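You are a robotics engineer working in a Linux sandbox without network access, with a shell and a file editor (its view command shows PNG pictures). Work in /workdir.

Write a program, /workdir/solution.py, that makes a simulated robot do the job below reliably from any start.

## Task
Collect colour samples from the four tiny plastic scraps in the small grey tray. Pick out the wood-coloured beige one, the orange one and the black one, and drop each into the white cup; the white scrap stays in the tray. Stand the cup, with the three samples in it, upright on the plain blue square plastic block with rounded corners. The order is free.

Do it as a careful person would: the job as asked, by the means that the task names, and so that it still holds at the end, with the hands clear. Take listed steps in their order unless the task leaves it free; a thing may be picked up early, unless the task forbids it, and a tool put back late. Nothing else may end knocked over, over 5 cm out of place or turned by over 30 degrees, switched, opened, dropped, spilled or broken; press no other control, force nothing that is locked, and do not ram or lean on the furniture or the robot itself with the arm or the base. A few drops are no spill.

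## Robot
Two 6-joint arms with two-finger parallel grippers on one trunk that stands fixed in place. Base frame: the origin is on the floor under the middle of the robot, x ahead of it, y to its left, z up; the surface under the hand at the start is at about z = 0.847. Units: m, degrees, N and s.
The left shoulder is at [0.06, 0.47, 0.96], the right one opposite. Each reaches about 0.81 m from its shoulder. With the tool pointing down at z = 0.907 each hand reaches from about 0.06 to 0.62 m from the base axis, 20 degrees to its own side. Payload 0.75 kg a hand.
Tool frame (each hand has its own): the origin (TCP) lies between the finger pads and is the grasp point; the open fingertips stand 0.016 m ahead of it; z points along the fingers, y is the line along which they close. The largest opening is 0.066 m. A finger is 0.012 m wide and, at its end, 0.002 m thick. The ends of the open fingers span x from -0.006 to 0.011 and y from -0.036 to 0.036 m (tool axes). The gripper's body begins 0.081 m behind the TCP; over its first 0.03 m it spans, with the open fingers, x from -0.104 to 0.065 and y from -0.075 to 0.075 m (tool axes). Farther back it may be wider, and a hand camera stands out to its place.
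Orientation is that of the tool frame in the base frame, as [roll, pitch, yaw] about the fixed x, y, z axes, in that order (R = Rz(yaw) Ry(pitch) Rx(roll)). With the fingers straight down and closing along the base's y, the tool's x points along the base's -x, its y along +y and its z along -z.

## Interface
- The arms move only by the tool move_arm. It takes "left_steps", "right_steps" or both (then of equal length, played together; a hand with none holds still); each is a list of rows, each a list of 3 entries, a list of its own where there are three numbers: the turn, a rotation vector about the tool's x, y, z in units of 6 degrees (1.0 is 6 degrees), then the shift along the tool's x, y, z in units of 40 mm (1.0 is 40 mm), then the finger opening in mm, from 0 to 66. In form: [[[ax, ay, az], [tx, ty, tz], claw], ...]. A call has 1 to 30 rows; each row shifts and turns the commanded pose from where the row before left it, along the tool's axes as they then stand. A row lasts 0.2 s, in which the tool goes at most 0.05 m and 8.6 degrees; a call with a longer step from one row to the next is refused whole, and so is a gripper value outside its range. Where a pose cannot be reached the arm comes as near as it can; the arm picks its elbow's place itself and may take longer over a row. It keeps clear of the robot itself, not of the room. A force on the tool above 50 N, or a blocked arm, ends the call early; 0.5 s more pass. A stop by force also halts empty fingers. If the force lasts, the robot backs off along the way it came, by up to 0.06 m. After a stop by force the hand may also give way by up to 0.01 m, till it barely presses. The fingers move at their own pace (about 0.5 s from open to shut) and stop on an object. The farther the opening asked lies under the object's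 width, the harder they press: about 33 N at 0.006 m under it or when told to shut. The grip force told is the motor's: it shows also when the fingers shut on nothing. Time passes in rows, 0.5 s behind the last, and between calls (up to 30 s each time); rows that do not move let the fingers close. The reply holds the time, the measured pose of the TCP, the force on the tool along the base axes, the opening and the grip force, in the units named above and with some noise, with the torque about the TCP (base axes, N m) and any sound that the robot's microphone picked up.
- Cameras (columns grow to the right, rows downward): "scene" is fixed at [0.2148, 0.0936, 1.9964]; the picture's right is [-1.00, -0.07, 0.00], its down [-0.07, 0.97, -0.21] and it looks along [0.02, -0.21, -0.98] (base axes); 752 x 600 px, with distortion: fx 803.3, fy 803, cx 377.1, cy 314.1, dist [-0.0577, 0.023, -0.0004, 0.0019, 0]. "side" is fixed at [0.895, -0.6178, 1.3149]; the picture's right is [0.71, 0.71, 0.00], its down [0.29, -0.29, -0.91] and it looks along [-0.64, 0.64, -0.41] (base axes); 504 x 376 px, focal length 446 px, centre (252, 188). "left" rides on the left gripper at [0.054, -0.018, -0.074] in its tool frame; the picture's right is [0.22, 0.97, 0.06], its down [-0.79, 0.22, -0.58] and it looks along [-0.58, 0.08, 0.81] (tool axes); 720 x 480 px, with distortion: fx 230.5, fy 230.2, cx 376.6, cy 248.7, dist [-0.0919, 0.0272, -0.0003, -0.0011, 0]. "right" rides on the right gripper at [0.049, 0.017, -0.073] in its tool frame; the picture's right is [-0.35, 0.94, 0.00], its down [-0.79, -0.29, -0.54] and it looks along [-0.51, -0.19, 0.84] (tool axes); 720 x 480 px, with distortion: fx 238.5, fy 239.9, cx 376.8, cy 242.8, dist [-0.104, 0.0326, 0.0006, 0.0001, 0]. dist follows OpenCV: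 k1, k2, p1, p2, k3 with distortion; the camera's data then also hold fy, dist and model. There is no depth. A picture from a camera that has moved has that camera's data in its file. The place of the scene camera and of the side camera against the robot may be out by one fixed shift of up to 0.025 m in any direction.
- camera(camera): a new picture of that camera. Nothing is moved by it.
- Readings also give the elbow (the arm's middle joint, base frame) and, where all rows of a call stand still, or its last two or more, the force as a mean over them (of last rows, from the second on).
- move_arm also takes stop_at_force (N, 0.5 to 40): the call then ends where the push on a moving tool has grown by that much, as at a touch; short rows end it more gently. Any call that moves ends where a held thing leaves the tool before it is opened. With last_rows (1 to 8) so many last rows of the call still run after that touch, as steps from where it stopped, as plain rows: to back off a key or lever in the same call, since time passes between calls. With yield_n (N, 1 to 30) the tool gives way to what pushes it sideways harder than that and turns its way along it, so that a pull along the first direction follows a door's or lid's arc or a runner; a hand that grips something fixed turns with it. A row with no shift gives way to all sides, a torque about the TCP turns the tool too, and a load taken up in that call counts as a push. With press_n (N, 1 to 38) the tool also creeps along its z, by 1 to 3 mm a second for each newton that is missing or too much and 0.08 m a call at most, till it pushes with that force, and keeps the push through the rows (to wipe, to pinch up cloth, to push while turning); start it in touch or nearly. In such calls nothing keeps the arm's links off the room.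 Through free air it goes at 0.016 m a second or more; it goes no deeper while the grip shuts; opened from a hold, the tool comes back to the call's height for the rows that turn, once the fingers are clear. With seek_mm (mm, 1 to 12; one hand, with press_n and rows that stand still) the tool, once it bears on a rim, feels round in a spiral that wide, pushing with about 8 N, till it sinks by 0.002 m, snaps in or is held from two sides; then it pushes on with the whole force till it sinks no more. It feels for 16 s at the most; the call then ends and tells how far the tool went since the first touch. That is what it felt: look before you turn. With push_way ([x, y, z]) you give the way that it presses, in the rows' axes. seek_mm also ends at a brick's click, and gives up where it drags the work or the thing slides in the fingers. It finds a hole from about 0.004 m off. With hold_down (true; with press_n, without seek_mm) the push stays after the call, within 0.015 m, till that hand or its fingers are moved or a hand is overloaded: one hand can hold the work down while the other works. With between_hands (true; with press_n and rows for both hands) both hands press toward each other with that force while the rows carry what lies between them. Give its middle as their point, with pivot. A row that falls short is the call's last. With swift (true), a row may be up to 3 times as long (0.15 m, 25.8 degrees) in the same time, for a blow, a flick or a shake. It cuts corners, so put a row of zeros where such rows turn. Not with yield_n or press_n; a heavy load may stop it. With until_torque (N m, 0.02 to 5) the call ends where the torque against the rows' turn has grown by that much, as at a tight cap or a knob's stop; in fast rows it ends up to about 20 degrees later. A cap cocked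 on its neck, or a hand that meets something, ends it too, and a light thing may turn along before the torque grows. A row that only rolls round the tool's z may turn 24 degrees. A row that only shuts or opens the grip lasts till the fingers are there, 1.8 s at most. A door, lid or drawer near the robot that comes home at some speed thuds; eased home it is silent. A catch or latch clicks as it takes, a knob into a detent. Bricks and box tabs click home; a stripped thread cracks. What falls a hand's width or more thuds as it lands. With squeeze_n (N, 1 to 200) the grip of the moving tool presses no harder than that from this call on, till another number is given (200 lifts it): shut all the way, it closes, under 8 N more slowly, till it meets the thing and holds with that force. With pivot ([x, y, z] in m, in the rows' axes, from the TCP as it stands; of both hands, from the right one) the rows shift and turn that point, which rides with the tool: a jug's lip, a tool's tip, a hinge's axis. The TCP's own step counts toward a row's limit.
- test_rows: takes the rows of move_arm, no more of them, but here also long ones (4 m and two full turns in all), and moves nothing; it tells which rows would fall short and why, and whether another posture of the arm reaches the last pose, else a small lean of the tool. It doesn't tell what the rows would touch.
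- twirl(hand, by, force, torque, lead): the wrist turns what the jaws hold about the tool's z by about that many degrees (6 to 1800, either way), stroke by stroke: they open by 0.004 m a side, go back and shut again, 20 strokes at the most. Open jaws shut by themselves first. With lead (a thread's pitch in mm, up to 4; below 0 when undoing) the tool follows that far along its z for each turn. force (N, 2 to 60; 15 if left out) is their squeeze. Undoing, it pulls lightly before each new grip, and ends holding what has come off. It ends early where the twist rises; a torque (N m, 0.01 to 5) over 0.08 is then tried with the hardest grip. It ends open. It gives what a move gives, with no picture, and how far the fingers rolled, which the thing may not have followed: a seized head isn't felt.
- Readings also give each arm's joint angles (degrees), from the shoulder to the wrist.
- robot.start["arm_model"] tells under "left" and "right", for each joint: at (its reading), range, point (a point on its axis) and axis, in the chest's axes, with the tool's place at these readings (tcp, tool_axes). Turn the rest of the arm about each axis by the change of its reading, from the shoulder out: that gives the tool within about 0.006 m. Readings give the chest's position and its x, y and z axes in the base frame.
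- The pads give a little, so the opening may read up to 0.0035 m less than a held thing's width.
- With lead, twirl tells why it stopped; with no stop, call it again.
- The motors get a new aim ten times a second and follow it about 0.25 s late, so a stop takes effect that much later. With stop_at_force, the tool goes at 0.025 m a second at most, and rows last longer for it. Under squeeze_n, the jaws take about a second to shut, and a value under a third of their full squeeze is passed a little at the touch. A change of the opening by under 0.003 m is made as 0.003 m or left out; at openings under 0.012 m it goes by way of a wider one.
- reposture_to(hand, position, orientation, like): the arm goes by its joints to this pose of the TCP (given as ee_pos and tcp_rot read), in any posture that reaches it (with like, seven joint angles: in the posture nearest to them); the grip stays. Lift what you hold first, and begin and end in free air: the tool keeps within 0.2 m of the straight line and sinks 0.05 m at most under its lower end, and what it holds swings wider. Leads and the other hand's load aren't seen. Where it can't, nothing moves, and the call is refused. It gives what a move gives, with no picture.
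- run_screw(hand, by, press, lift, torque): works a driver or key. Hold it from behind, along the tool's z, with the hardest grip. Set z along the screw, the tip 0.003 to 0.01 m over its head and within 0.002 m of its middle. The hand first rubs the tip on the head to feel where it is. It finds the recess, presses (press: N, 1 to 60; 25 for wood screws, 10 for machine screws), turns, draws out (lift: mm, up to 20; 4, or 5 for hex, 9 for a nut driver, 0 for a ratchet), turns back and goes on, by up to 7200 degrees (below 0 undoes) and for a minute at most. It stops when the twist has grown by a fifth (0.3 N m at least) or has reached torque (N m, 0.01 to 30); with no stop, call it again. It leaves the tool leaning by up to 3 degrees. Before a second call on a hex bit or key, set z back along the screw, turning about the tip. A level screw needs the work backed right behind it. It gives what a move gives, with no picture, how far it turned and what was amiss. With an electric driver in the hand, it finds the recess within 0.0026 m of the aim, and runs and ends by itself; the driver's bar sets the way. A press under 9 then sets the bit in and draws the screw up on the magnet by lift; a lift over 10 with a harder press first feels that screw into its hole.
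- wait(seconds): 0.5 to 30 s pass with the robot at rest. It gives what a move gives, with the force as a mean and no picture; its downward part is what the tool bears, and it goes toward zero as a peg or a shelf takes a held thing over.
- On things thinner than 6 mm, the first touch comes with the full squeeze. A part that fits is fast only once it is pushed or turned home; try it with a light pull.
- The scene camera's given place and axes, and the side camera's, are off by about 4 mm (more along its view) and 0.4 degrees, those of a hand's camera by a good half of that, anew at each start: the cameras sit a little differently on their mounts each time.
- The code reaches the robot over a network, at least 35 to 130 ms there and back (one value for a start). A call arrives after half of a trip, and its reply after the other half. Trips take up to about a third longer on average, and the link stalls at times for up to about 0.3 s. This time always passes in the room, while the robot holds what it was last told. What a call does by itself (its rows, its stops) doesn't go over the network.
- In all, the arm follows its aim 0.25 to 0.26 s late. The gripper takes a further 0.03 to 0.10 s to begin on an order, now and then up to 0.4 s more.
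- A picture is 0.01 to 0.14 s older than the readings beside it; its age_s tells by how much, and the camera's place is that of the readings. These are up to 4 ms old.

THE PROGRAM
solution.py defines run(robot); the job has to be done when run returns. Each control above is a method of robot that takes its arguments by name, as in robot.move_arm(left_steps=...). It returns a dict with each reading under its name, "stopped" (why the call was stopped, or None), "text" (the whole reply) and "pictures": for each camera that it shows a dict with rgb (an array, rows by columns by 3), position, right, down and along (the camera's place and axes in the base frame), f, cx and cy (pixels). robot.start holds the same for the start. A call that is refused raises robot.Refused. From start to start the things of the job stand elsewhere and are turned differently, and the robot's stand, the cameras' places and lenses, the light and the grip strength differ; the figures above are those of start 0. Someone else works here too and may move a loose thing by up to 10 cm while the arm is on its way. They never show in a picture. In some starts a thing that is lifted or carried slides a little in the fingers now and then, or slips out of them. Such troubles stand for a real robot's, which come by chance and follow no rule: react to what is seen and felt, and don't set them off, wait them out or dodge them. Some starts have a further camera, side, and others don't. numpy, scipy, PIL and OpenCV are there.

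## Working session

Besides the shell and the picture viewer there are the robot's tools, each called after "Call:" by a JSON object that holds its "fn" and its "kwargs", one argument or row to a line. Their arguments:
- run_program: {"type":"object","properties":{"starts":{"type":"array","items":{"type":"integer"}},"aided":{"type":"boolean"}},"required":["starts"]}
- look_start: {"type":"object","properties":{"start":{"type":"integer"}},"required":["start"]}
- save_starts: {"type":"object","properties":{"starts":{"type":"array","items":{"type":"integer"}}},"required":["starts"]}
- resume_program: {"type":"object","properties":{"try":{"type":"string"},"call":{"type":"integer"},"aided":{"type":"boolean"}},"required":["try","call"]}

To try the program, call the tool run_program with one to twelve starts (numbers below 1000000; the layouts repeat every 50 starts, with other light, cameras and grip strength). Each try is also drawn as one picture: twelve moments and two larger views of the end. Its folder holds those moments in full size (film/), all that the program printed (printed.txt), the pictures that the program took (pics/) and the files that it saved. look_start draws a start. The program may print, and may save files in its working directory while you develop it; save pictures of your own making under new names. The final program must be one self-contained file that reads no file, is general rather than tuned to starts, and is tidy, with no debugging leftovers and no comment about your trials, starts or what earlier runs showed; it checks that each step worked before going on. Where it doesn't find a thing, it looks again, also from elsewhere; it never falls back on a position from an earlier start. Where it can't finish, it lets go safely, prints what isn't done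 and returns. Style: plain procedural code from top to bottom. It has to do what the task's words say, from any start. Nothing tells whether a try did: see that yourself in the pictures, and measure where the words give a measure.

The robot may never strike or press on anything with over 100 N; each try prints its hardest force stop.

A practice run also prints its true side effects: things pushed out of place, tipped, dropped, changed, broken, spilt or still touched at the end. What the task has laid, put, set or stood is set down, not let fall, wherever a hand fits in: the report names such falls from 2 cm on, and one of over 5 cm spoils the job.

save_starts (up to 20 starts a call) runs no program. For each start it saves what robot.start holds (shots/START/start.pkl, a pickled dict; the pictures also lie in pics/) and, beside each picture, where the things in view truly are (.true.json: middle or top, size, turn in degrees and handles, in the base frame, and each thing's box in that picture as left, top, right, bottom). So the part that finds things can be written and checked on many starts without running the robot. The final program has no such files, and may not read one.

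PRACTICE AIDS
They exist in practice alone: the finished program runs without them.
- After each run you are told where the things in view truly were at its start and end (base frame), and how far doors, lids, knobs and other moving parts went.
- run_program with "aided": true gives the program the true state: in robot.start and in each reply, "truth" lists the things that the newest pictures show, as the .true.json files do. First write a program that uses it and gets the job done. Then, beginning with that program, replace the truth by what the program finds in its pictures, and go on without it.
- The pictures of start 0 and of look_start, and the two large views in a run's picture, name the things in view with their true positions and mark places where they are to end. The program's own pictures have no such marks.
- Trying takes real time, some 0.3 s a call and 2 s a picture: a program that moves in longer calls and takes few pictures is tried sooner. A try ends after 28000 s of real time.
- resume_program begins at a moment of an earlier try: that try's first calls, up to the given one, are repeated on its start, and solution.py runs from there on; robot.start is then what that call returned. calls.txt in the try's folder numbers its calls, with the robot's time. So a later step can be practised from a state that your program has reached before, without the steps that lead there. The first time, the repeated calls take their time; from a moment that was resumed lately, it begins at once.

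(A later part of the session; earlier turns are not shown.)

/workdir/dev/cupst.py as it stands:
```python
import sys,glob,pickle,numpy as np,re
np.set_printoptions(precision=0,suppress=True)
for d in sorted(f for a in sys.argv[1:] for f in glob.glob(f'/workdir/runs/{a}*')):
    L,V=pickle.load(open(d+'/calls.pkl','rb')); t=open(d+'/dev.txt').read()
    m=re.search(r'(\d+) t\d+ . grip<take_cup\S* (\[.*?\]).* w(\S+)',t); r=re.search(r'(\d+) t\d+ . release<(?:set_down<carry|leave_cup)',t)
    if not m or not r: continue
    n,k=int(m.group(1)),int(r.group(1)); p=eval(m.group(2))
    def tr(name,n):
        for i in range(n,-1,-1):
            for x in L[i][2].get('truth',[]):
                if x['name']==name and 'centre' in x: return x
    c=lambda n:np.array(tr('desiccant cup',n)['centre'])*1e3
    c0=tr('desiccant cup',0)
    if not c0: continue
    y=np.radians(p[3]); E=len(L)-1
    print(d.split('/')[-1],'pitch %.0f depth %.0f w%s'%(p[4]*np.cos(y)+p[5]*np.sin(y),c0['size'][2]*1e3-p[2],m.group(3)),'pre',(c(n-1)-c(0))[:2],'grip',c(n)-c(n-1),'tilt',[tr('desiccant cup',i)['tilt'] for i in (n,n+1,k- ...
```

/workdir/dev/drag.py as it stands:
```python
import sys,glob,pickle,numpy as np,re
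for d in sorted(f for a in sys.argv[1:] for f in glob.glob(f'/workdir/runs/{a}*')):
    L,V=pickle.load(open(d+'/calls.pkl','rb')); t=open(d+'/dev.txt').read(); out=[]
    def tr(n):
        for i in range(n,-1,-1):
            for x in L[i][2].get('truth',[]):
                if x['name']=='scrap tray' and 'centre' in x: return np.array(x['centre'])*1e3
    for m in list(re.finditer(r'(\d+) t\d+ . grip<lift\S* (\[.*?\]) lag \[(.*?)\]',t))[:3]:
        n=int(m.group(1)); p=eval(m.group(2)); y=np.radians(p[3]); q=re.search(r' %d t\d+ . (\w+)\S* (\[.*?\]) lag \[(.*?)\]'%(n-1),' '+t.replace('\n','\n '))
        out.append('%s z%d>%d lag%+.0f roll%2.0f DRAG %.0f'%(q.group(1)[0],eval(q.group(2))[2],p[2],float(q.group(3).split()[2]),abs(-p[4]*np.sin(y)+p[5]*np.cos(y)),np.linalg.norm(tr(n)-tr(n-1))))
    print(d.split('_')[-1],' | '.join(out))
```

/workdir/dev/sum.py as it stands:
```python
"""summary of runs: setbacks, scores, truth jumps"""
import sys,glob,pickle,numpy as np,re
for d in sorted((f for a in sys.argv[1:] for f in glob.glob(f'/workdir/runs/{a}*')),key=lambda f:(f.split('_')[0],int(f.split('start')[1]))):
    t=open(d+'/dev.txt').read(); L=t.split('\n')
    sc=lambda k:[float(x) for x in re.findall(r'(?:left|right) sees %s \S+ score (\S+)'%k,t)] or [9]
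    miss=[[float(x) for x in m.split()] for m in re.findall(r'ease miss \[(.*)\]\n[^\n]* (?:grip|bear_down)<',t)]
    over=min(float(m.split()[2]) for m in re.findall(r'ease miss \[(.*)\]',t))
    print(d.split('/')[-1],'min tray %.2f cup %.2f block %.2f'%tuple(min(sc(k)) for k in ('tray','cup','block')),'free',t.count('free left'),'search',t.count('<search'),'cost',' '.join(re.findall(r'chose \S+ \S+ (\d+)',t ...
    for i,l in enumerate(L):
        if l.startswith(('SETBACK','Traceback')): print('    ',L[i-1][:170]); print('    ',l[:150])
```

Call:
{"fn": "run_program", "kwargs": {
  "starts": [150,151,153,155,156,161,162,166,168,171,173,181],
  "aided": true
}}

```text
start 150: the program ran to its end; ended at 152 s after 118 calls; force stops 0; side effects: none; picture: runs/031_start150/film.png
truly, at the start (base frame, m): purge scrap middle [0.367, 0.039, 0.857], turned 103.0 degrees; desiccant cup middle [0.291, -0.219, 0.884], turned -45.0 degrees; purge scrap middle [0.393, 0.025, 0.857], turned 157.0 degrees; purge scrap middle [0.338, 0.0, 0.857], turned -157.0 degrees; weighing riser top [0.343, -0.39, 0.876], turned -4.0 degrees; weighing riser middle [0.343, -0.39, 0.862], turned 0.0 degrees; printed clip middle [0.532, -0.446, 0.855], turned 113.0 degrees; printed gear middle [0.553, 0.277, 0.855], turned -93.0 degrees; sanding block middle [0.619, -0.33, 0.862], turned -29.0 degrees; purge scrap middle [0.361, -0.043, 0.857], turned -106.0 degrees; filament spool middle [0.459, 0.836, 0.99], turned -33.0 degrees; nail brush middle [0.633, -0.185, 0.864], turned -117.0 degrees; scrap tray middle [0.364, 0.003, 0.869], turned -106.0 degrees; printed gear middle [0.565, 0.193, 0.855], turned -76.0 degrees; usb stick middle [0.714, -0.218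, 0.855], turned -3.0 degrees
truly, at the end (base frame, m): purge scrap middle [0.353, -0.402, 0.887], turned -117.0 degrees; desiccant cup middle [0.342, -0.392, 0.914], turned -78.0 degrees; purge scrap middle [0.33, -0.405, 0.888], turned -53.0 degrees; weighing riser top [0.343, -0.39, 0.876], turned -4.0 degrees; weighing riser middle [0.343, -0.39, 0.862], turned 0.0 degrees; purge scrap middle [0.363, -0.043, 0.857], turned -106.0 degrees; scrap tray middle [0.367, 0.004, 0.869], turned -106.0 degrees
Done.

start 151: the program ran to its end; ended at 160 s after 115 calls; force stops 0; side effects: none; picture: runs/031_start151/film.png
truly, at the start (base frame, m): purge scrap middle [0.351, -0.21, 0.86], turned -42.0 degrees; desiccant cup middle [0.421, -0.079, 0.889], turned 160.0 degrees; purge scrap middle [0.332, -0.284, 0.86], turned 113.0 degrees; purge scrap middle [0.384, -0.242, 0.86], turned -29.0 degrees; weighing riser top [0.427, 0.133, 0.878], turned 8.0 degrees; purge scrap middle [0.367, -0.305, 0.86], turned -86.0 degrees; scrap tray middle [0.354, -0.262, 0.873], turned -86.0 degrees; sanding block middle [0.603, -0.435, 0.865], turned 27.0 degrees; filament spool middle [0.435, 0.84, 0.993], turned -13.0 degrees; nail brush middle [0.647, -0.258, 0.867], turned -76.0 degrees; sponge middle [0.55, -0.094, 0.866]
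truly, at the end (base frame, m): purge scrap middle [0.429, 0.12, 0.89], turned 81.0 degrees; desiccant cup middle [0.429, 0.129, 0.918], turned 169.0 degrees; purge scrap middle [0.447, 0.134, 0.89], turned -110.0 degrees; purge scrap middle [0.413, 0.118, 0.889], turned -57.0 degrees; weighing riser top [0.428, 0.133, 0.878], turned 8.0 degrees; scrap tray middle [0.354, -0.262, 0.873], turned -86.0 degrees; purge scrap middle [0.367, -0.305, 0.86], turned -86.0 degrees; weighing riser middle [0.428, 0.133, 0.864], turned 12.0 degrees
Done.

start 153: the program ran to its end; ended at 160 s after 121 calls; force stops 0; side effects: none; picture: runs/031_start153/film.png
truly, at the start (base frame, m): purge scrap middle [0.3, 0.196, 0.859], turned 126.0 degrees; desiccant cup middle [0.33, 0.029, 0.885], turned 25.0 degrees; purge scrap middle [0.304, 0.239, 0.859], turned -97.0 degrees; purge scrap middle [0.328, 0.221, 0.859], turned 12.0 degrees; weighing riser top [0.43, -0.169, 0.879], turned -7.0 degrees; scrap tray middle [0.311, 0.195, 0.872], turned -93.0 degrees; purge scrap middle [0.317, 0.151, 0.859], turned -93.0 degrees; weighing riser middle [0.43, -0.169, 0.864], turned -3.0 degrees; printed gear middle [0.564, 0.3, 0.858], turned 150.0 degrees; printed bracket middle [0.557, 0.095, 0.869], turned -36.0 degrees; printed gear middle [0.603, 0.18, 0.858], turned -61.0 degrees; sponge middle [0.612, -0.014, 0.865]
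truly, at the end (base frame, m): purge scrap middle [0.441, -0.178, 0.891], turned -80.0 degrees; desiccant cup middle [0.43, -0.169, 0.915], turned 3.0 degrees; purge scrap middle [0.431, -0.158, 0.89], turned -81.0 degrees; purge scrap middle [0.414, -0.174, 0.891], turned -84.0 degrees; weighing riser top [0.43, -0.169, 0.879], turned -7.0 degrees; scrap tray middle [0.309, 0.2, 0.872], turned -93.0 degrees; purge scrap middle [0.315, 0.155, 0.859], turned -93.0 degrees; weighing riser middle [0.43, -0.169, 0.864], turned -3.0 degrees
Done.

start 155: the program ran to its end; ended at 160 s after 118 calls; force stops 0; side effects: none; picture: runs/031_start155/film.png
truly, at the start (base frame, m): purge scrap middle [0.37, 0.149, 0.855], turned -53.0 degrees; desiccant cup middle [0.409, -0.044, 0.885], turned 153.0 degrees; purge scrap middle [0.376, 0.094, 0.855], turned -66.0 degrees; purge scrap middle [0.39, 0.125, 0.855], turned -74.0 degrees; weighing riser top [0.416, -0.216, 0.874], turned 93.0 degrees; scrap tray middle [0.379, 0.112, 0.867], turned -68.0 degrees; purge scrap middle [0.406, 0.071, 0.855], turned -68.0 degrees; weighing riser middle [0.416, -0.216, 0.86], turned 97.0 degrees; printed gear middle [0.604, 0.156, 0.853], turned -80.0 degrees; printed bracket middle [0.615, 0.053, 0.866], turned -58.0 degrees
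truly, at the end (base frame, m): purge scrap middle [0.427, -0.215, 0.885], turned -156.0 degrees; desiccant cup middle [0.414, -0.214, 0.914], turned 136.0 degrees; purge scrap middle [0.399, -0.201, 0.886], turned 33.0 degrees; purge scrap middle [0.422, -0.199, 0.886], turned -8.0 degrees; weighing riser top [0.416, -0.216, 0.874], turned 93.0 degrees; scrap tray middle [0.371, 0.113, 0.867], turned -67.0 degrees; purge scrap middle [0.4, 0.073, 0.855], turned -67.0 degrees; weighing riser middle [0.416, -0.216, 0.86], turned 97.0 degrees
Done.

start 156: the program ran to its end; ended at 167 s after 121 calls; force stops 0; side effects: none; picture: runs/031_start156/film.png
truly, at the start (base frame, m): purge scrap middle [0.365, 0.181, 0.867], turned 54.0 degrees; desiccant cup middle [0.384, -0.078, 0.893], turned 74.0 degrees; purge scrap middle [0.392, 0.128, 0.867], turned -148.0 degrees; purge scrap middle [0.408, 0.155, 0.867], turned 27.0 degrees; weighing riser top [0.34, -0.287, 0.886], turned 42.0 degrees; scrap tray middle [0.385, 0.14, 0.881], turned -65.0 degrees; purge scrap middle [0.414, 0.1, 0.867], turned -65.0 degrees; weighing riser middle [0.34, -0.287, 0.872], turned 46.0 degrees; printed bracket middle [0.539, 0.132, 0.879], turned -55.0 degrees; printed gear middle [0.596, 0.206, 0.865], turned -42.0 degrees; printed gear middle [0.574, 0.278, 0.865], turned -108.0 degrees; sponge middle [0.639, 0.058, 0.873]
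truly, at the end (base frame, m): purge scrap middle [0.347, -0.277, 0.898], turned -91.0 degrees; desiccant cup middle [0.338, -0.291, 0.922], turned 54.0 degrees; purge scrap middle [0.33, -0.277, 0.898], turned -122.0 degrees; purge scrap middle [0.342, -0.292, 0.898], turned 165.0 degrees; weighing riser top [0.34, -0.287, 0.886], turned 42.0 degrees; weighing riser middle [0.34, -0.287, 0.872], turned 46.0 degrees; scrap tray middle [0.384, 0.139, 0.881], turned -65.0 degrees; purge scrap middle [0.414, 0.1, 0.867], turned -65.0 degrees
Done.

start 161: the program ran to its end; ended at 153 s after 124 calls; force stops 0; side effects: none; picture: runs/031_start161/film.png
truly, at the start (base frame, m): purge scrap middle [0.379, 0.055, 0.866], turned -60.0 degrees; desiccant cup middle [0.4, -0.15, 0.896], turned 24.0 degrees; purge scrap middle [0.336, 0.06, 0.866], turned 75.0 degrees; purge scrap middle [0.325, 0.019, 0.866], turned 167.0 degrees; weighing riser top [0.428, -0.283, 0.885], turned -94.0 degrees; scrap tray middle [0.356, 0.023, 0.878], turned -98.0 degrees; purge scrap middle [0.358, -0.026, 0.866], turned -98.0 degrees; weighing riser middle [0.428, -0.283, 0.87], turned -90.0 degrees; printed bracket middle [0.51, 0.13, 0.875], turned -66.0 degrees; nail brush middle [0.55, -0.197, 0.872], turned -114.0 degrees; sponge middle [0.594, -0.004, 0.872]; sanding block middle [0.579, -0.358, 0.87], turned -50.0 degrees; printed gear middle [0.521, 0.289, 0.863], turned -53.0 degrees; printed gear middle [0.618, 0.145, 0.863], turned -68.0 degrees
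truly, at the end (base frame, m): purge scrap middle [0.414, -0.298, 0.897], turned 126.0 degrees; desiccant cup middle [0.43, -0.284, 0.925], turned 5.0 degrees; purge scrap middle [0.435, -0.299, 0.897], turned 12.0 degrees; purge scrap middle [0.427, -0.276, 0.897], turned 10.0 degrees; weighing riser top [0.428, -0.283, 0.885], turned -94.0 degrees; scrap tray middle [0.357, 0.027, 0.878], turned -98.0 degrees; purge scrap middle [0.36, -0.023, 0.866], turned -98.0 degrees; weighing riser middle [0.428, -0.283, 0.87], turned -90.0 degrees
truly, parts that move: dryer heat dial turns from -50 (shut) to 50 (open) degrees: -50 at the start, -50 to -50 on the way, -50 at the end
Done.

start 162: the program ran to its end; ended at 159 s after 122 calls; force stops 0; side effects: none; picture: runs/031_start162/film.png
truly, at the start (base frame, m): purge scrap middle [0.36, 0.085, 0.865], turned 177.0 degrees; desiccant cup middle [0.412, -0.251, 0.894], turned 38.0 degrees; purge scrap middle [0.391, 0.03, 0.865], turned 47.0 degrees; purge scrap middle [0.36, 0.033, 0.865], turned 106.0 degrees; weighing riser top [0.304, -0.45, 0.884], turned 144.0 degrees; purge scrap middle [0.372, -0.016, 0.865], turned -104.0 degrees; weighing riser middle [0.304, -0.45, 0.87], turned 148.0 degrees; nail brush middle [0.537, -0.274, 0.872], turned -105.0 degrees; scrap tray middle [0.374, 0.031, 0.877], turned -104.0 degrees; sponge middle [0.541, -0.143, 0.871]; filament spool middle [0.585, 0.78, 0.998], turned 3.0 degrees; printed gear middle [0.547, 0.199, 0.863], turned -121.0 degrees; printed bracket middle [0.539, 0.024, 0.876], turned -29.0 degrees; printer nine screen middle [0.671, 0.194, 1.312], turned to -0.0 degrees (shut -12.0, open 25.0)
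truly, at the end (base frame, m): purge scrap middle [0.292, -0.452, 0.897], turned -123.0 degrees; desiccant cup middle [0.305, -0.453, 0.924], turned 9.0 degrees; purge scrap middle [0.305, -0.471, 0.896], turned 54.0 degrees; purge scrap middle [0.307, -0.44, 0.896], turned 109.0 degrees; weighing riser top [0.304, -0.45, 0.884], turned 144.0 degrees; weighing riser middle [0.304, -0.45, 0.87], turned 148.0 degrees; scrap tray middle [0.373, 0.049, 0.877], turned -105.0 degrees; purge scrap middle [0.371, -0.003, 0.865], turned -105.0 degrees
truly, parts that move: printer nine screen turns from -12 (shut) to 25 (open) degrees: -0 at the start, -0 to -0 on the way, -0 at the end
Done.

start 166: the program ran to its end; ended at 169 s after 117 calls; force stops 0; side effects: none; picture: runs/031_start166/film.png
truly, at the start (base frame, m): purge scrap middle [0.366, 0.143, 0.852], turned 155.0 degrees; desiccant cup middle [0.465, -0.005, 0.883], turned -34.0 degrees; purge scrap middle [0.398, 0.199, 0.852], turned 162.0 degrees; purge scrap middle [0.387, 0.174, 0.852], turned 71.0 degrees; weighing riser top [0.476, -0.341, 0.873], turned 2.0 degrees; scrap tray middle [0.39, 0.153, 0.866], turned -95.0 degrees; purge scrap middle [0.395, 0.11, 0.852], turned -95.0 degrees; printed bracket middle [0.542, 0.249, 0.862], turned 19.0 degrees; sponge middle [0.551, 0.12, 0.859]; printed gear middle [0.558, 0.323, 0.851], turned -59.0 degrees; weighing riser middle [0.476, -0.341, 0.858], turned 6.0 degrees; nail brush middle [0.591, -0.059, 0.86], turned -136.0 degrees; printed clip middle [0.594, -0.257, 0.85], turned -127.0 degrees
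truly, at the end (base frame, m): purge scrap middle [0.476, -0.355, 0.885], turned -130.0 degrees; desiccant cup middle [0.48, -0.34, 0.914], turned -62.0 degrees; purge scrap middle [0.475, -0.326, 0.883], turned 107.0 degrees; purge scrap middle [0.496, -0.353, 0.883], turned -74.0 degrees; weighing riser top [0.476, -0.341, 0.873], turned 2.0 degrees; scrap tray middle [0.39, 0.153, 0.866], turned -95.0 degrees; purge scrap middle [0.395, 0.11, 0.852], turned -95.0 degrees
truly, parts that move: dryer heat dial turns from -50 (shut) to 50 (open) degrees: -50 at the start, -50 to -50 on the way, -50 at the end
Done.

start 168: the program ran to its end; ended at 222 s after 181 calls; force stops 0; side effects: none; picture: runs/031_start168/film.png
truly, at the start (base frame, m): purge scrap middle [0.365, -0.018, 0.86], turned -162.0 degrees; desiccant cup middle [0.421, -0.266, 0.886], turned -37.0 degrees; purge scrap middle [0.361, 0.05, 0.86], turned -149.0 degrees; purge scrap middle [0.393, -0.016, 0.86], turned -57.0 degrees; weighing riser top [0.291, -0.476, 0.88], turned -162.0 degrees; weighing riser middle [0.291, -0.476, 0.865], turned -158.0 degrees; printed clip middle [0.497, -0.52, 0.858], turned 69.0 degrees; sanding block middle [0.607, -0.444, 0.865], turned -22.0 degrees; filament spool middle [0.531, 0.777, 0.993], turned -38.0 degrees; job card middle [0.532, -0.688, 0.86], turned -88.0 degrees; pad of job cards middle [0.535, -0.685, 0.855], turned -90.0 degrees; nail brush middle [0.618, -0.23, 0.867], turned -157.0 degrees; rubber stamp middle [0.643, -0.661, 0.889], turned -117.0 degrees; printed gear middle [0.599, 0.201, 0.858], turned -53.0 degrees; marker pen middle [0.708, -0.517, 0.859], turned -83.0 degrees
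truly, at the end (base frame, m): desiccant cup middle [0.295, -0.476, 0.917], turned -71.0 degrees; purge scrap middle [0.298, -0.473, 0.89], turned 57.0 degrees; purge scrap middle [0.286, -0.488, 0.892], turned 25.0 degrees; weighing riser top [0.291, -0.476, 0.88], turned -162.0 degrees; weighing riser middle [0.291, -0.476, 0.865], turned -158.0 degrees; purge scrap middle [0.384, -0.054, 0.86], turned -99.0 degrees; scrap tray middle [0.384, 0.003, 0.873], turned -97.0 degrees
truly, parts that move: dryer heat dial turns from -50 (shut) to 50 (open) degrees: -50 at the start, -50 to -50 on the way, -50 at the end
Setback: the orange scrap is not in the fingers
Done.

start 171: the program ran to its end; ended at 151 s after 120 calls; force stops 0; side effects: none; picture: runs/031_start171/film.png
truly, at the start (base frame, m): purge scrap middle [0.445, 0.162, 0.854], turned 46.0 degrees; desiccant cup middle [0.461, -0.023, 0.881], turned -75.0 degrees; purge scrap middle [0.421, 0.197, 0.854], turned 20.0 degrees; purge scrap middle [0.401, 0.118, 0.854], turned 36.0 degrees; weighing riser top [0.285, -0.176, 0.876], turned -36.0 degrees; weighing riser middle [0.285, -0.176, 0.86], turned -32.0 degrees; scrap tray middle [0.426, 0.152, 0.868], turned -85.0 degrees; purge scrap middle [0.44, 0.105, 0.854], turned -85.0 degrees; printed gear middle [0.524, 0.184, 0.852], turned -142.0 degrees; sponge middle [0.543, -0.13, 0.86]; printed gear middle [0.583, 0.112, 0.852], turned -24.0 degrees; printed bracket middle [0.578, -0.006, 0.863], turned -11.0 degrees; printer nine screen middle [0.688, 0.227, 1.301], turned to -0.0 degrees (shut -12.0, open 25.0); sanding block middle [0.528, -0.36, 0.859], turned -26.0 degrees
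truly, at the end (base frame, m): purge scrap middle [0.281, -0.164, 0.887], turned -103.0 degrees; desiccant cup middle [0.287, -0.173, 0.914], turned -69.0 degrees; purge scrap middle [0.268, -0.166, 0.887], turned -106.0 degrees; purge scrap middle [0.298, -0.162, 0.886], turned 68.0 degrees; weighing riser top [0.285, -0.175, 0.876], turned -36.0 degrees; weighing riser middle [0.285, -0.175, 0.86], turned -32.0 degrees; scrap tray middle [0.424, 0.154, 0.868], turned -85.0 degrees; purge scrap middle [0.439, 0.107, 0.854], turned -85.0 degrees
truly, parts that move: printer nine screen turns from -12 (shut) to 25 (open) degrees: -0 at the start, -0 to -0 on the way, -0 at the end; printer nine bed slides from -220 (shut) to 24 (open) mm: -120 at the start, -120 to -120 on the way, -120 at the end
Done.

start 173: the program ran to its end; ended at 161 s after 118 calls; force stops 0; side effects: none; picture: runs/031_start173/film.png
truly, at the start (base frame, m): purge scrap middle [0.497, 0.254, 0.856], turned -20.0 degrees; desiccant cup middle [0.541, 0.028, 0.884], turned -111.0 degrees; purge scrap middle [0.468, 0.232, 0.856], turned 43.0 degrees; purge scrap middle [0.466, 0.271, 0.856], turned 45.0 degrees; weighing riser top [0.402, -0.105, 0.877], turned -29.0 degrees; weighing riser middle [0.402, -0.105, 0.861], turned -25.0 degrees; scrap tray middle [0.479, 0.247, 0.87], turned -93.0 degrees; purge scrap middle [0.487, 0.2, 0.856], turned -93.0 degrees; sponge middle [0.645, 0.051, 0.862]
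truly, at the end (base frame, m): purge scrap middle [0.413, -0.108, 0.888], turned 86.0 degrees; desiccant cup middle [0.403, -0.107, 0.916], turned -124.0 degrees; purge scrap middle [0.383, -0.112, 0.888], turned -83.0 degrees; purge scrap middle [0.399, -0.089, 0.888], turned -168.0 degrees; weighing riser top [0.402, -0.105, 0.877], turned -29.0 degrees; weighing riser middle [0.402, -0.105, 0.861], turned -25.0 degrees
Done.

start 181: the program ran to its end; ended at 191 s after 132 calls; force stops 0; side effects: none; picture: runs/031_start181/film.png
truly, at the start (base frame, m): purge scrap middle [0.443, 0.171, 0.851], turned -33.0 degrees; desiccant cup middle [0.561, -0.021, 0.88], turned 132.0 degrees; purge scrap middle [0.408, 0.181, 0.851], turned 91.0 degrees; purge scrap middle [0.433, 0.137, 0.851], turned -29.0 degrees; weighing riser top [0.499, -0.264, 0.871], turned 73.0 degrees; scrap tray middle [0.435, 0.139, 0.862], turned -89.0 degrees; purge scrap middle [0.446, 0.097, 0.851], turned -89.0 degrees; weighing riser middle [0.499, -0.264, 0.856], turned 77.0 degrees; printed gear middle [0.574, 0.174, 0.849], turned -74.0 degrees
truly, at the end (base frame, m): purge scrap middle [0.509, -0.255, 0.883], turned 45.0 degrees; desiccant cup middle [0.5, -0.262, 0.91], turned 111.0 degrees; purge scrap middle [0.504, -0.28, 0.883], turned 85.0 degrees; purge scrap middle [0.489, -0.246, 0.883], turned 124.0 degrees; weighing riser top [0.499, -0.264, 0.871], turned 73.0 degrees; scrap tray middle [0.435, 0.145, 0.862], turned -89.0 degrees; purge scrap middle [0.446, 0.103, 0.851], turned -89.0 degrees
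truly, parts that move: printer nine screen turns from -12 (shut) to 25 (open) degrees: -0 at the start, -0 to -0 on the way, -0 at the end; printer nine bed slides from -220 (shut) to 24 (open) mm: -120 at the start, -120 to -120 on the way, -120 at the end; dryer heat dial turns from -50 (shut) to 50 (open) degrees: -50 at the start, -50 to -50 on the way, -50 at the end
Done.
```

```bash
cd /workdir && python3 dev/sum.py 031 | cut -c1-170; python3 dev/drag.py 031; grep -h -E "^  5 +(left|right) sees tray" runs/031*/dev.txt | awk '{printf "%s/%s ", $7,$9}'; echo; grep -B22 -m1 SETBACK runs/031_start168/dev.txt | grep -v "ease miss" | cut -c1-150 | tail -9; grep -E "plan|chose|free " runs/031_start168/dev.txt | tail -12
```

```text
031_start150 min tray 0.51 cup 0.59 block 0.86 free 0 search 0 cost 0 1 1 grips 15.8 15.8 15.5 4.0 miss 1/1 1/-1 0/2 0/0 over -4.8
031_start151 min tray 0.58 cup 0.52 block 0.77 free 0 search 0 cost 0 1 1 grips 15.3 16.1 15.4 6.0 4.8 miss 0/1 1/1 1/1 2/1 over -2.8
031_start153 min tray 0.55 cup 0.64 block 0.88 free 0 search 0 cost 0 0 3 grips 14.7 14.3 15.9 3.0 miss 1/1 2/1 0/-1 0/2 over -3.7
031_start155 min tray 0.73 cup 0.62 block 0.84 free 0 search 0 cost 0 0 1 grips 14.6 14.6 15.1 3.9 miss 1/-0 1/2 1/0 0/2 over -7.5
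031_start156 min tray 0.72 cup 0.56 block 0.81 free 0 search 0 cost 0 1 1 grips 13.9 13.4 14.3 12.8 2.4 miss 1/1 0/-0 1/-0 1/1 over -3.0
031_start161 min tray 0.78 cup 0.60 block 0.86 free 0 search 0 cost 1 2 5 grips 15.2 15.8 19.2 15.0 4.0 miss 0/2 1/1 1/0 1/2 over -3.0
031_start162 min tray 0.66 cup 0.66 block 0.76 free 0 search 0 cost 1 1 16 grips 15.0 14.8 18.2 17.2 3.5 miss 1/1 0/-1 0/0 1/1 over -2.5
031_start166 min tray 0.69 cup 0.61 block 0.00 free 0 search 0 cost 0 0 1 grips 13.2 13.9 13.9 4.3 miss 2/-2 1/-0 1/-2 0/1 over -8.3
031_start168 min tray 0.66 cup 0.55 block 0.85 free 2 search 0 cost 0 0 57 56 54 13 grips 19.2 13.9 13.6 13.9 15.5 10.9 3.1 miss 0/-2 2/-2 1/1 2/1 0/-2 1/1 1/1 over -2.5
      97 t121 r go_through<lift_scrap<take_from_tray [365, 56, 21, -18, -5, 22] lag [0. 0. 0.] F [-12, -15, -3] w0.0 g3 stopped in row 4 (right hand): the held thing left
     SETBACK the orange scrap is not in the fingers
031_start171 min tray 0.63 cup 0.53 block 0.86 free 0 search 0 cost 0 0 0 grips 14.5 14.7 14.1 2.3 miss 2/-1 0/1 1/-0 1/2 over -1.3
031_start173 min tray 0.68 cup 0.65 block 0.76 free 0 search 0 cost 0 0 0 grips 13.8 13.8 14.0 5.7 miss 0/0 1/-1 1/-2 1/2 over -9.5
031_start181 min tray 0.65 cup 0.67 block 0.81 free 0 search 0 cost 0 1 16 grips 15.4 15.9 17.5 5.1 miss 2/-2 1/-0 2/2 1/-0 over -2.8
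start150 e z6>2 lag+3 roll 1 DRAG 0 | e z4>4 lag+3 roll 1 DRAG 4 | e z7>5 lag+4 roll 2 DRAG 1
start151 e z6>5 lag+5 roll 1 DRAG 0 | e z7>5 lag+5 roll 2 DRAG 0 | e z6>4 lag+6 roll 0 DRAG 0
start153 e z5>3 lag+6 roll 1 DRAG 3 | e z6>5 lag+4 roll 1 DRAG 0 | e z6>5 lag+4 roll 8 DRAG 0
start155 e z4>3 lag+7 roll 0 DRAG 4 | e z6>4 lag+7 roll 0 DRAG 0 | e z6>5 lag+7 roll 3 DRAG 8
start156 e z6>4 lag+6 roll 0 DRAG 0 | e z5>3 lag+6 roll 1 DRAG 1 | e z5>4 lag+6 roll 1 DRAG 0
start161 e z7>7 lag+10 roll 1 DRAG 3 | e z8>6 lag+5 roll 5 DRAG 0 | b z8>6 lag+10 roll12 DRAG 0
start162 e z7>6 lag+6 roll 1 DRAG 8 | e z5>5 lag+3 roll 6 DRAG 6 | b z10>8 lag+8 roll20 DRAG 5
start166 e z3>1 lag+6 roll 0 DRAG 0 | e z5>3 lag+7 roll 1 DRAG 0 | e z4>4 lag+5 roll 2 DRAG 0
start168 e z3>3 lag-8 roll 1 DRAG 0 | g z3>3 lag-6 roll 1 DRAG 0 | e z3>3 lag-2 roll 2 DRAG 3
start171 e z3>3 lag+6 roll 1 DRAG 1 | e z6>6 lag+6 roll 0 DRAG 0 | e z5>4 lag+6 roll 0 DRAG 1
start173 e z5>3 lag+7 roll 0 DRAG 0 | e z4>2 lag+6 roll 0 DRAG 0 | e z2>0 lag+3 roll 0 DRAG 3
start181 e z2>2 lag+4 roll 0 DRAG 0 | e z5>4 lag+7 roll 4 DRAG 0 | b z11>9 lag+10 roll15 DRAG 4
0.92/v0.75 0.90/v0.72 0.91/v0.75 0.90/v0.74 0.88/v0.72 0.86/v0.68 0.89/v0.79 0.91/v0.70 0.76/v0.82 0.92/v0.74 0.91/v0.75 0.92/v0.72 
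 90 t113 r ease_to<reach_into_tray<take_from_tray [361, 46, 32, -17, -6, 23] lag [ 5.  -3.3 -1.5] F [-5, -7, 3] w24.8 g0 
 91   right sees tray 0/3 score 0.66 m0.80 v0.55 c0 [378.3  -6.6 853.2] 76 [70.7 44.2 46.9] err [-1.8  2.4 -3.8 -3.6  0.8 -3.6]
 92 t115 r ease_to<reach_into_tray<take_from_tray [359, 51, 16, -17, -6, 22] lag [ 3.5 -5.2 -4.1] F [-13, -18, 1] w24.8 g0 
 93 t116 r ease_to<reach_into_tray<take_from_tray [360, 55, 11, -17, -5, 23] lag [ 4.3 -6.2 -4.1] F [-13, -20, 1] w24.8 g0 
 94 t116 r bear_down<take_from_tray<collect_samples [362, 58, 8, -17, -5, 23] lag [ 6.2 -3.3  0.2] F [1, 0, 6] w24.8 g0 
 95 t117 r bear_down<take_from_tray<collect_samples [364, 61, 8, -17, -4, 24] lag [ 7.7 -1.   6.5] F [4, 4, 10] w25.1 g0 
 96 t119 r grip<lift_scrap<take_from_tray [364, 64, 9, -17, -4, 25] lag [8.5 2.7 9.3] F [8, 12, 10] w13.9 g9 
 97 t121 r go_through<lift_scrap<take_from_tray [365, 56, 21, -18, -5, 22] lag [0. 0. 0.] F [-12, -15, -3] w0.0 g3 stopped in row 4 (right hand): the 
SETBACK the orange scrap is not in the fingers
  free right [-1.3 -6.8 23.   0.1 -0.2] 4.0
  plan left [-19.2  -0.8  18.6   3.6  -2.5  26.6] 68.1
  plan right [-17.  -11.7  19.9   1.5  -2.1  24.8] 56.0
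  chose orange right 56.0
  plan left [-16.6  -2.1  19.3   2.1  -1.9  24.4] 68.0
  plan right [122.2  29.3  -0.   -4.2  -0.3  21.4] 54.4
  chose orange right 54.4
  free left [-3.  -5.  13.   0.9 -1.4] 10.5
  free right [ 8.4 -6.2 24.5  0.3 -0.5] 4.8
  plan left [-12.8  -3.   13.3   3.4  -0.7  30.5] 21.8
  plan right [-13.4 -10.4  15.3   0.2  -0.1  28.2] 13.3
  chose orange right 13.3
```

```bash
cd /workdir && grep -A8 "grip<take_cup" runs/031_start166/dev.txt | cut -c1-170; python3 dev/cupst.py 031; grep -c "rise_to" runs/031*/dev.txt | tr '\n' ' ' | sed 's/runs.031_//g; s/.dev.txt//g'
```

```text
 97 t140 r grip<take_cup<stand_cup [427, 0, 55, 88, 6, 19] lag [0.6 0.1 2.7] F [-4, -4, 3] w4.3 g8 
  carry right [88.  19.3  0.9 56.3] 3.4
 98 t145 r go_through<travel<carry_to_block [449, -316, 124, 57, 14, 13] lag [ 0.4  1.9 -5.3] F [13, 4, 2] w4.3 g8 
   hanging [-0.2 -1.   0.5  1.2 -1.7 -3.4] 0.71
 99   right sees block 0/3 score 0.00 m0.89 v0.13 c0 [ 476.6 -343.3  847.1] 6 [56.7 56.8 30.6] err [-1.5  0.1  2.2  0.5  0.8 -2.4]
100   scene sees block 0/3 score 0.72 m0.81 v0.71 c0 [ 476.6 -342.9  847.3] 6 [56.7 56.7 30.6] err [ -1.8  -4.4 -11.   -0.   -0.   -0.3]
101 t147 r ease_to<set_down<carry_to_block [448, -320, 106, 56, 15, 14] lag [-0.6  2.2 -8.6] F [14, 5, 1] w4.3 g8 
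   ease miss [-1.1  0.7  7.6]
102 t148 r ease_to<set_down<carry_to_block [449, -321, 104, 56, 16, 14] lag [-0.8  2.3 -4.4] F [10, 4, 2] w4.3 g7 
031_start150 pitch 1 depth 23 w4.0 pre [0. 0.] grip [0. 0. 0.] tilt [0, 1, 1] release [ 0.  1. -1.] leave [0. 0.] off [-1. -2.]
031_start151 pitch 27 depth 24 w6.0 pre [0. 0.] grip [-3. -2.  0.] tilt [0, 1, 0] release [0. 0. 0.] leave [0. 0.] off [ 1. -4.]
031_start153 pitch 1 depth 20 w3.0 pre [0. 0.] grip [0. 0. 0.] tilt [0, 1, 1] release [-2. -1.  0.] leave [-1.  0.] off [0. 0.]
031_start155 pitch 2 depth 24 w3.9 pre [0. 0.] grip [ 1. -2.  0.] tilt [0, 2, 0] release [0. 0. 0.] leave [0. 0.] off [-2.  2.]
031_start156 pitch 1 depth 24 w12.8 pre [0. 0.] grip [0. 0. 0.] tilt [0, 2, 4] release [0. 1. 0.] leave [-1.  0.] off [-2. -4.]
031_start161 pitch -1 depth 24 w4.0 pre [0. 1.] grip [-1. -1.  0.] tilt [0, 1, 1] release [0. 0. 0.] leave [0. 0.] off [ 2. -1.]
031_start162 pitch 1 depth 21 w3.5 pre [0. 0.] grip [0. 1. 0.] tilt [0, 0, 1] release [0. 0. 1.] leave [ 0. -1.] off [ 1. -3.]
031_start166 pitch 19 depth 25 w4.3 pre [0. 0.] grip [-1.  3.  0.] tilt [1, 1, 1] release [0. 1. 0.] leave [0. 0.] off [4. 1.]
031_start168 pitch 0 depth 23 w3.1 pre [0. 0.] grip [1. 1. 1.] tilt [1, 4, 3] release [ 0.  1. -1.] leave [0. 0.] off [4. 0.]
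031_start171 pitch 14 depth 23 w2.3 pre [0. 0.] grip [ 0. -1.  1.] tilt [1, 1, 2] release [0. 0. 0.] leave [0. 1.] off [2. 2.]
031_start173 pitch 32 depth 26 w5.7 pre [0. 0.] grip [2. 3. 1.] tilt [1, 1, 1] release [0. 0. 0.] leave [0. 0.] off [ 1. -2.]
031_start181 pitch 31 depth 25 w5.1 pre [0. 0.] grip [ 2. -3.  0.] tilt [0, 2, 3] release [-4.  1.  1.] leave [0. 1.] off [1. 2.]
start150:2 start151:2 start153:2 start155:2 start156:2 start161:2 start162:2 start166:2 start168:2 start171:2 start173:2 start181:2 
```

```bash
cd /workdir && ls src dev && wc -l src/* && cat src/k_run.py
```

```text
dev:
blk.py
blk2.py
build.py
camerr.py
col.py
col2.py
common.py
creep.py
cupds.py
cupshape.py
cupst.py
cupv.py
data.py
drag.py
ds.pkl
ed.py
err1.py
fing.py
fing2.py
fingfit.py
fric.py
fric2.py
geo.py
handtest.py
hang.py
hooks.py
lag.py
lay.py
lg.sh
mk.py
montage.py
ov.py
pic.py
plans.py
plans2.py
rect.py
rect2.py
replay.py
rp2.py
rp3.py
sagp.py
scenetest.py
scr0.py
scr1.py
scr2.py
scr3.py
scr4.py
shapefit.py
shove.py
show.py
st2.py
stats.py
stray.py
stuck.py
sum.py
sz.py
tr.py
x_drag.py
x_fault.py
xlib.py
zoom.py

src:
a_head.py
b_cam.py
c_fingers.py
d_things.py
e_belief.py
f_scraps.py
g_motion.py
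h_look.py
i_plan.py
j_find.py
k_run.py
   17 src/a_head.py
  102 src/b_cam.py
   47 src/c_fingers.py
   71 src/d_things.py
  192 src/e_belief.py
   90 src/f_scraps.py
  224 src/g_motion.py
   64 src/h_look.py
  207 src/i_plan.py
  121 src/j_find.py
  255 src/k_run.py
 1390 total


# ---------------------------------------------------------------- collecting the samples

def reach_into_tray(job, arm, pose):
    """Bring the fingertips down to a pose in the tray, steering by the tray's rim."""
    tray = known(job, "tray")
    spot, start = to_thing(tray, pose[:3]), top_of(tray)[2] + 0.03 - pose[2]
    travel(job, arm, drawn_back(pose, start))
    for rise, slack in ((start - 0.022, 0.005), (0.018, 0.005), (0, 0.0015)):
        found = locate(job, look(job, arm["name"]), "tray")
        shift = to_room(known(job, "tray"), spot) - pose[:3]
        require(found or rise < 0.02, "the tray does not show under the hand")
        require(np.linalg.norm(shift) < 0.02 and abs(known(job, "tray")["yaw"] - tray["yaw"]) < 0.1,
                "the tray has moved")
        miss = ease_to(job, arm, drawn_back(moved_by(pose, shift), rise), slack, way_back(pose))
    require(np.linalg.norm(miss) < 0.007, "the fingers did not get down into the tray")


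def free_scrap(job, scrap):
    """Draw a scrap out of a corner: one finger drags it while the other holds the tray back."""
    plan = cheapest(plan_freeing(job, job[hand], scrap) for hand in HANDS)
    arm, pose = plan["arm"], plan["pose"]
    arm["opening"] = 0
    reach_into_tray(job, arm, pose)
    bear_down(job, arm)
    way = lower_finger(pose)
    for _ in range(4):
        arm["opening"] += 0.007
        drive(job, arm, [moved_by(arm["aim"], np.r_[way[:2] * 0.0035, -np.clip(sag(arm) + 0.009, 0, 0.007)])])


def lift_scrap(job, plan, name):
    arm = plan["arm"]
    grip(job, arm, name, 12, -lower_finger(plan["pose"])[2] * (plan["opening"] / 2 - SCRAP_RADIUS))
    lifted = moved_by(arm["taken at"], UP * 0.03)
    go_through(job, arm, [lifted, drawn_back(lifted, 0.045)])
    return arm


def samples_in_tray(job):
    """The colours still to be fetched that show in the tray; looks again from the sides if need be."""
    for aside in (0, 0.035, -0.035):
        scraps = scraps_in(job, "tray", aside)
        wanted = [colour for colour in SAMPLES
                  if colour in scraps and (colour not in job["in cup"] or "white" in scraps)]
        if wanted or (job["dropped"] >= len(SAMPLES) and "white" in scraps):
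            break
    return wanted


def take_from_tray(job):
    """Lift the sample that is easiest to get at; gives the arm, or None if there is none left."""
    for may_free in (True, False):
        plans = []
        for colour in samples_in_tray(job):
            others = dict(job["in tray"])
            scrap = others.pop(colour)
            plans += [dict(plan_pick(job, job[hand], scrap, others.values()), colour=colour) for hand in HANDS]
        if not plans:
            return None
        dropping = {hand: plan_drop(job, job[hand], 0.024)["cost"] for hand in HANDS}
        plan = cheapest(dict(plan, later=0.4 * dropping[plan["arm"]["name"]] + 8 * job["tries"][plan["colour"]])
                        for plan in plans)
        dev_say("  chose", plan["colour"], plan["arm"]["name"], round(plan["cost"], 1))  #DEV
        if not may_free or plan["cost"] < 30 / (1 + job["tries"][plan["colour"]]):
            break
        free_scrap(job, job["in tray"][plan["colour"]])
    job["tries"][plan["colour"]] += 1
    plan["arm"]["opening"] = plan["opening"]
    reach_into_tray(job, plan["arm"], plan["pose"])
    if job["tries"][plan["colour"]] > 1 or lower_finger(plan["pose"])[2] < -0.15:
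        bear_down(job, plan["arm"])
    return lift_scrap(job, plan, plan["colour"] + " scrap")


def take_stray(job):
    """Lift a sample that has fallen beside the tray; gives the arm, or None if there is none."""
    place = find_stray(job)
    if place is None:
        return None
    patch = {"kind": "tray", "foot": place - UP * (FLOOR + SCRAP_HEIGHT / 2), "yaw": 0,
             "size": np.array([0.03, 0.03, SCRAP_HEIGHT])}
    arm = cheapest(dict(plan_pick(job, job[hand], place, []), later=0.4 * plan_drop(job, job[hand], 0.024)["cost"])
                   for hand in HANDS)["arm"]
    travel(job, arm, plan_look(job, arm, rim_of(patch), 0)["hover"])
    view = look(job, arm["name"])
    locate(job, view, min(SHAPES, key=lambda kind: np.linalg.norm(known(job, kind)["foot"] - place)))
    near = [scrap for colour, scrap in find_scraps(corrected(view, job["mean"]), patch).items()
            if scrap["area"] > LEAST_AREA[colour] / 2 and np.linalg.norm(scrap["at"][:2]) < 0.015]
    dev_say("   patch", [(round(s["area"]), s["at"] * 1e3) for s in near])  #DEV
    if near:
        place = to_room(patch, max(near, key=lambda scrap: scrap["area"])["at"])
    plan = plan_pick(job, arm, place, [])
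    arm["opening"] = plan["opening"]
    travel(job, arm, drawn_back(plan["pose"], 0.1))
    miss = ease_to(job, arm, plan["pose"], 0.0015, way_back(plan["pose"]))
    require(np.linalg.norm(miss) < 0.007, "the fingers did not get down to the stray scrap")
    bear_down(job, arm)
    return lift_scrap(job, plan, "stray scrap")


def drop_in_cup(job, arm):
    opening = arm["width"] + 0.009
    plan = close_in(job, "cup", lambda: feasible(plan_drop(job, arm, opening), "cup"))
    pose = moved_by(plan["pose"], known(job, "cup")["foot"] - plan["origin"])
    ease_to(job, arm, at_height(pose, top_of(known(job, "cup"))[2] + 0.014), 0.008)
    confirm(job, arm, "cup")
    miss = ease_to(job, arm, moved_by(plan["pose"], known(job, "cup")["foot"] - plan["origin"]), 0.004)
    require(np.linalg.norm(miss[:2]) < 0.012, "the fingers did not get into the cup")
    release(job, arm, opening)
    job["dropped"] += 1


def missing_samples(job):
    return [colour for colour in SAMPLES if colour not in job["in cup"]]


def check_cup(job):
    """Whether as many samples show in the cup as were dropped in; looks again from the sides if need be."""
    seen = {}
    for aside in (0, 0.025, -0.025):
        job["in cup"] = seen = {**seen, **scraps_in(job, "cup", aside)}
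        if len(missing_samples(job)) <= max(len(SAMPLES) - job["dropped"], 0):
            return True
    return False


def collect_samples(job):
    while True:
        arm = loaded_arm(job) or take_from_tray(job)
        if not arm and (missing_samples(job) or job["dropped"] < len(SAMPLES)):
            arm = take_stray(job)
        if not arm:
            return
        drop_in_cup(job, arm)
        require(check_cup(job), "a sample does not show in the cup")


# ---------------------------------------------------------------- standing the cup on the block

def take_cup(job, target):
    """Pinch the cup's wall so that it can be stood on a target; gives the arm."""
    plan = close_in(job, "cup", lambda: feasible(cheapest(plan_carry(job, job[hand], target) for hand in HANDS), "cup"))
    arm = plan["arm"]
    arm.update(opening=0.024, pinch=plan["pinch"])
    ease_to(job, arm, pinch_pose(known(job, "cup"), plan["pinch"], PINCH_DEPTH + 0.012), 0.005)
    confirm(job, arm, "cup")
    pose = pinch_pose(known(job, "cup"), plan["pinch"], 0)
    miss = ease_to(job, arm, pose, 0.003)
    require(np.linalg.norm(miss[:2]) < 0.008 and miss[2] < 0.008, "the fingers did not get astride the cup's wall")
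    grip(job, arm, "cup", 7)
    pinched, to_hand = np.r_[pose[:2], arm["taken at"][2]], axes_of(arm["taken at"])
    arm["cup foot"], arm["cup axis"] = (known(job, "cup")["foot"] - pinched) @ to_hand, UP @ to_hand
    return arm


def leave_cup(job, arm):
    """Let go of the cup. It may cling to a finger, so slide down its wall and see that it stays behind."""
    slot, pose = SLOTS["cup"][:2], true_pose(job, arm)
    job["mean"][slot] = hanging_foot(job, arm)[:2]
    job["cov"][slot, slot] += 0.006 ** 2
    release(job, arm, arm["width"] + 0.022)
    for depth in (0.007, 0.012, 0.016):
        ease_to(job, arm, drawn_back(pose, -depth), 0.003, way_back(pose))
        rise_to(job, arm, drawn_back(pose, 0.014))
        if locate(job, look(job, arm["name"]), "cup"):
            return
    raise Setback("the cup is not seen to stand free")


def set_down(job, arm, pose):
    """Lower the hand's load from above a pose until it stands, and let go."""
    ease_to(job, arm, moved_by(pose, UP * 0.012), 0.005)
    ease_to(job, arm, moved_by(pose, UP * -0.002), 0.002)
    if arm["load"] == "cup":
        leave_cup(job, arm)
    else:
        release(job, arm, arm["width"] + 0.01)


def carry_to_block(job, arm):
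    for _ in range(3):
        target = top_of(known(job, "block"))
        pose = feasible(plan_carry(job, arm, target, arm["pinch"]), "block")["end"]
        travel(job, arm, at_height(pose, travel_height(job)))
        view = look(job, arm["name"])
        find_hanging_cup(job, arm, view)
        require(locate(job, view, "block") or locate(job, look(job, "scene"), "block"),
                "the block does not show under the cup")
        if np.linalg.norm(top_of(known(job, "block")) - target) < 0.015:
            return set_down(job, arm, standing_pose(arm, pose, top_of(known(job, "block"))))
    raise Setback("the block keeps moving")


def cup_is_on_block(job):
    return np.linalg.norm((known(job, "cup")["foot"] - known(job, "block")["foot"])[:2]) < 0.018


def stand_cup(job):
    if not cup_is_on_block(job):
        target = top_of(known(job, "block"))
        arm = cheapest(plan_carry(job, job[hand], target) for hand in HANDS)["arm"]
        if not locate(job, look_towards(job, arm, target, 0.03, 0.13), "block"):
            search(job, "block")
        carry_to_block(job, take_cup(job, top_of(known(job, "block"))))
    check_cup(job)
    survey(job)
    require(cup_is_on_block(job), "the cup is not on the middle of the block")


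# ---------------------------------------------------------------- the job

def put_back(job, arm):
    travel(job, arm, at_height(arm["taken at"], travel_height(job)))
    set_down(job, arm, arm["taken at"])


def clear_hands(job):
    if loaded_arm(job):
        put_back(job, loaded_arm(job))
    park_arms(job)


def attempt(job, step, count):
    """Do a step; after a setback, look at everything anew and do it again."""
    for tries in range(count):
        try:
            if tries and step is not clear_hands:
                if loaded_arm(job) and loaded_arm(job)["load"] == "cup":
                    put_back(job, loaded_arm(job))
                survey(job)
            step(job)
            return True
        except (Setback, job["robot"].Refused) as trouble:
            print("Setback:", trouble)
            dev_say("SETBACK", trouble)  #DEV
            for hand in HANDS: job[hand]["parked"] or look(job, hand)  #DEV
    return False


def run(robot):
    job = start_job(robot)
    stood = False
    if attempt(job, first_look, 2):
        for _ in range(2):
            attempt(job, collect_samples, 7)
            stood = attempt(job, stand_cup, 4)
            if not missing_samples(job):
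                break
    clear = attempt(job, clear_hands, 3)
    undone = [f"the {colour} scrap is not seen in the cup" for colour in missing_samples(job)]
    undone += ["the white scrap is not seen in the tray"] * ("white" not in job["in tray"])
    undone += ["the cup does not stand on the block"] * (not stood) + ["the hands are not clear"] * (not clear)
    print("Not done: " + "; ".join(undone) if undone else "Done.")
```

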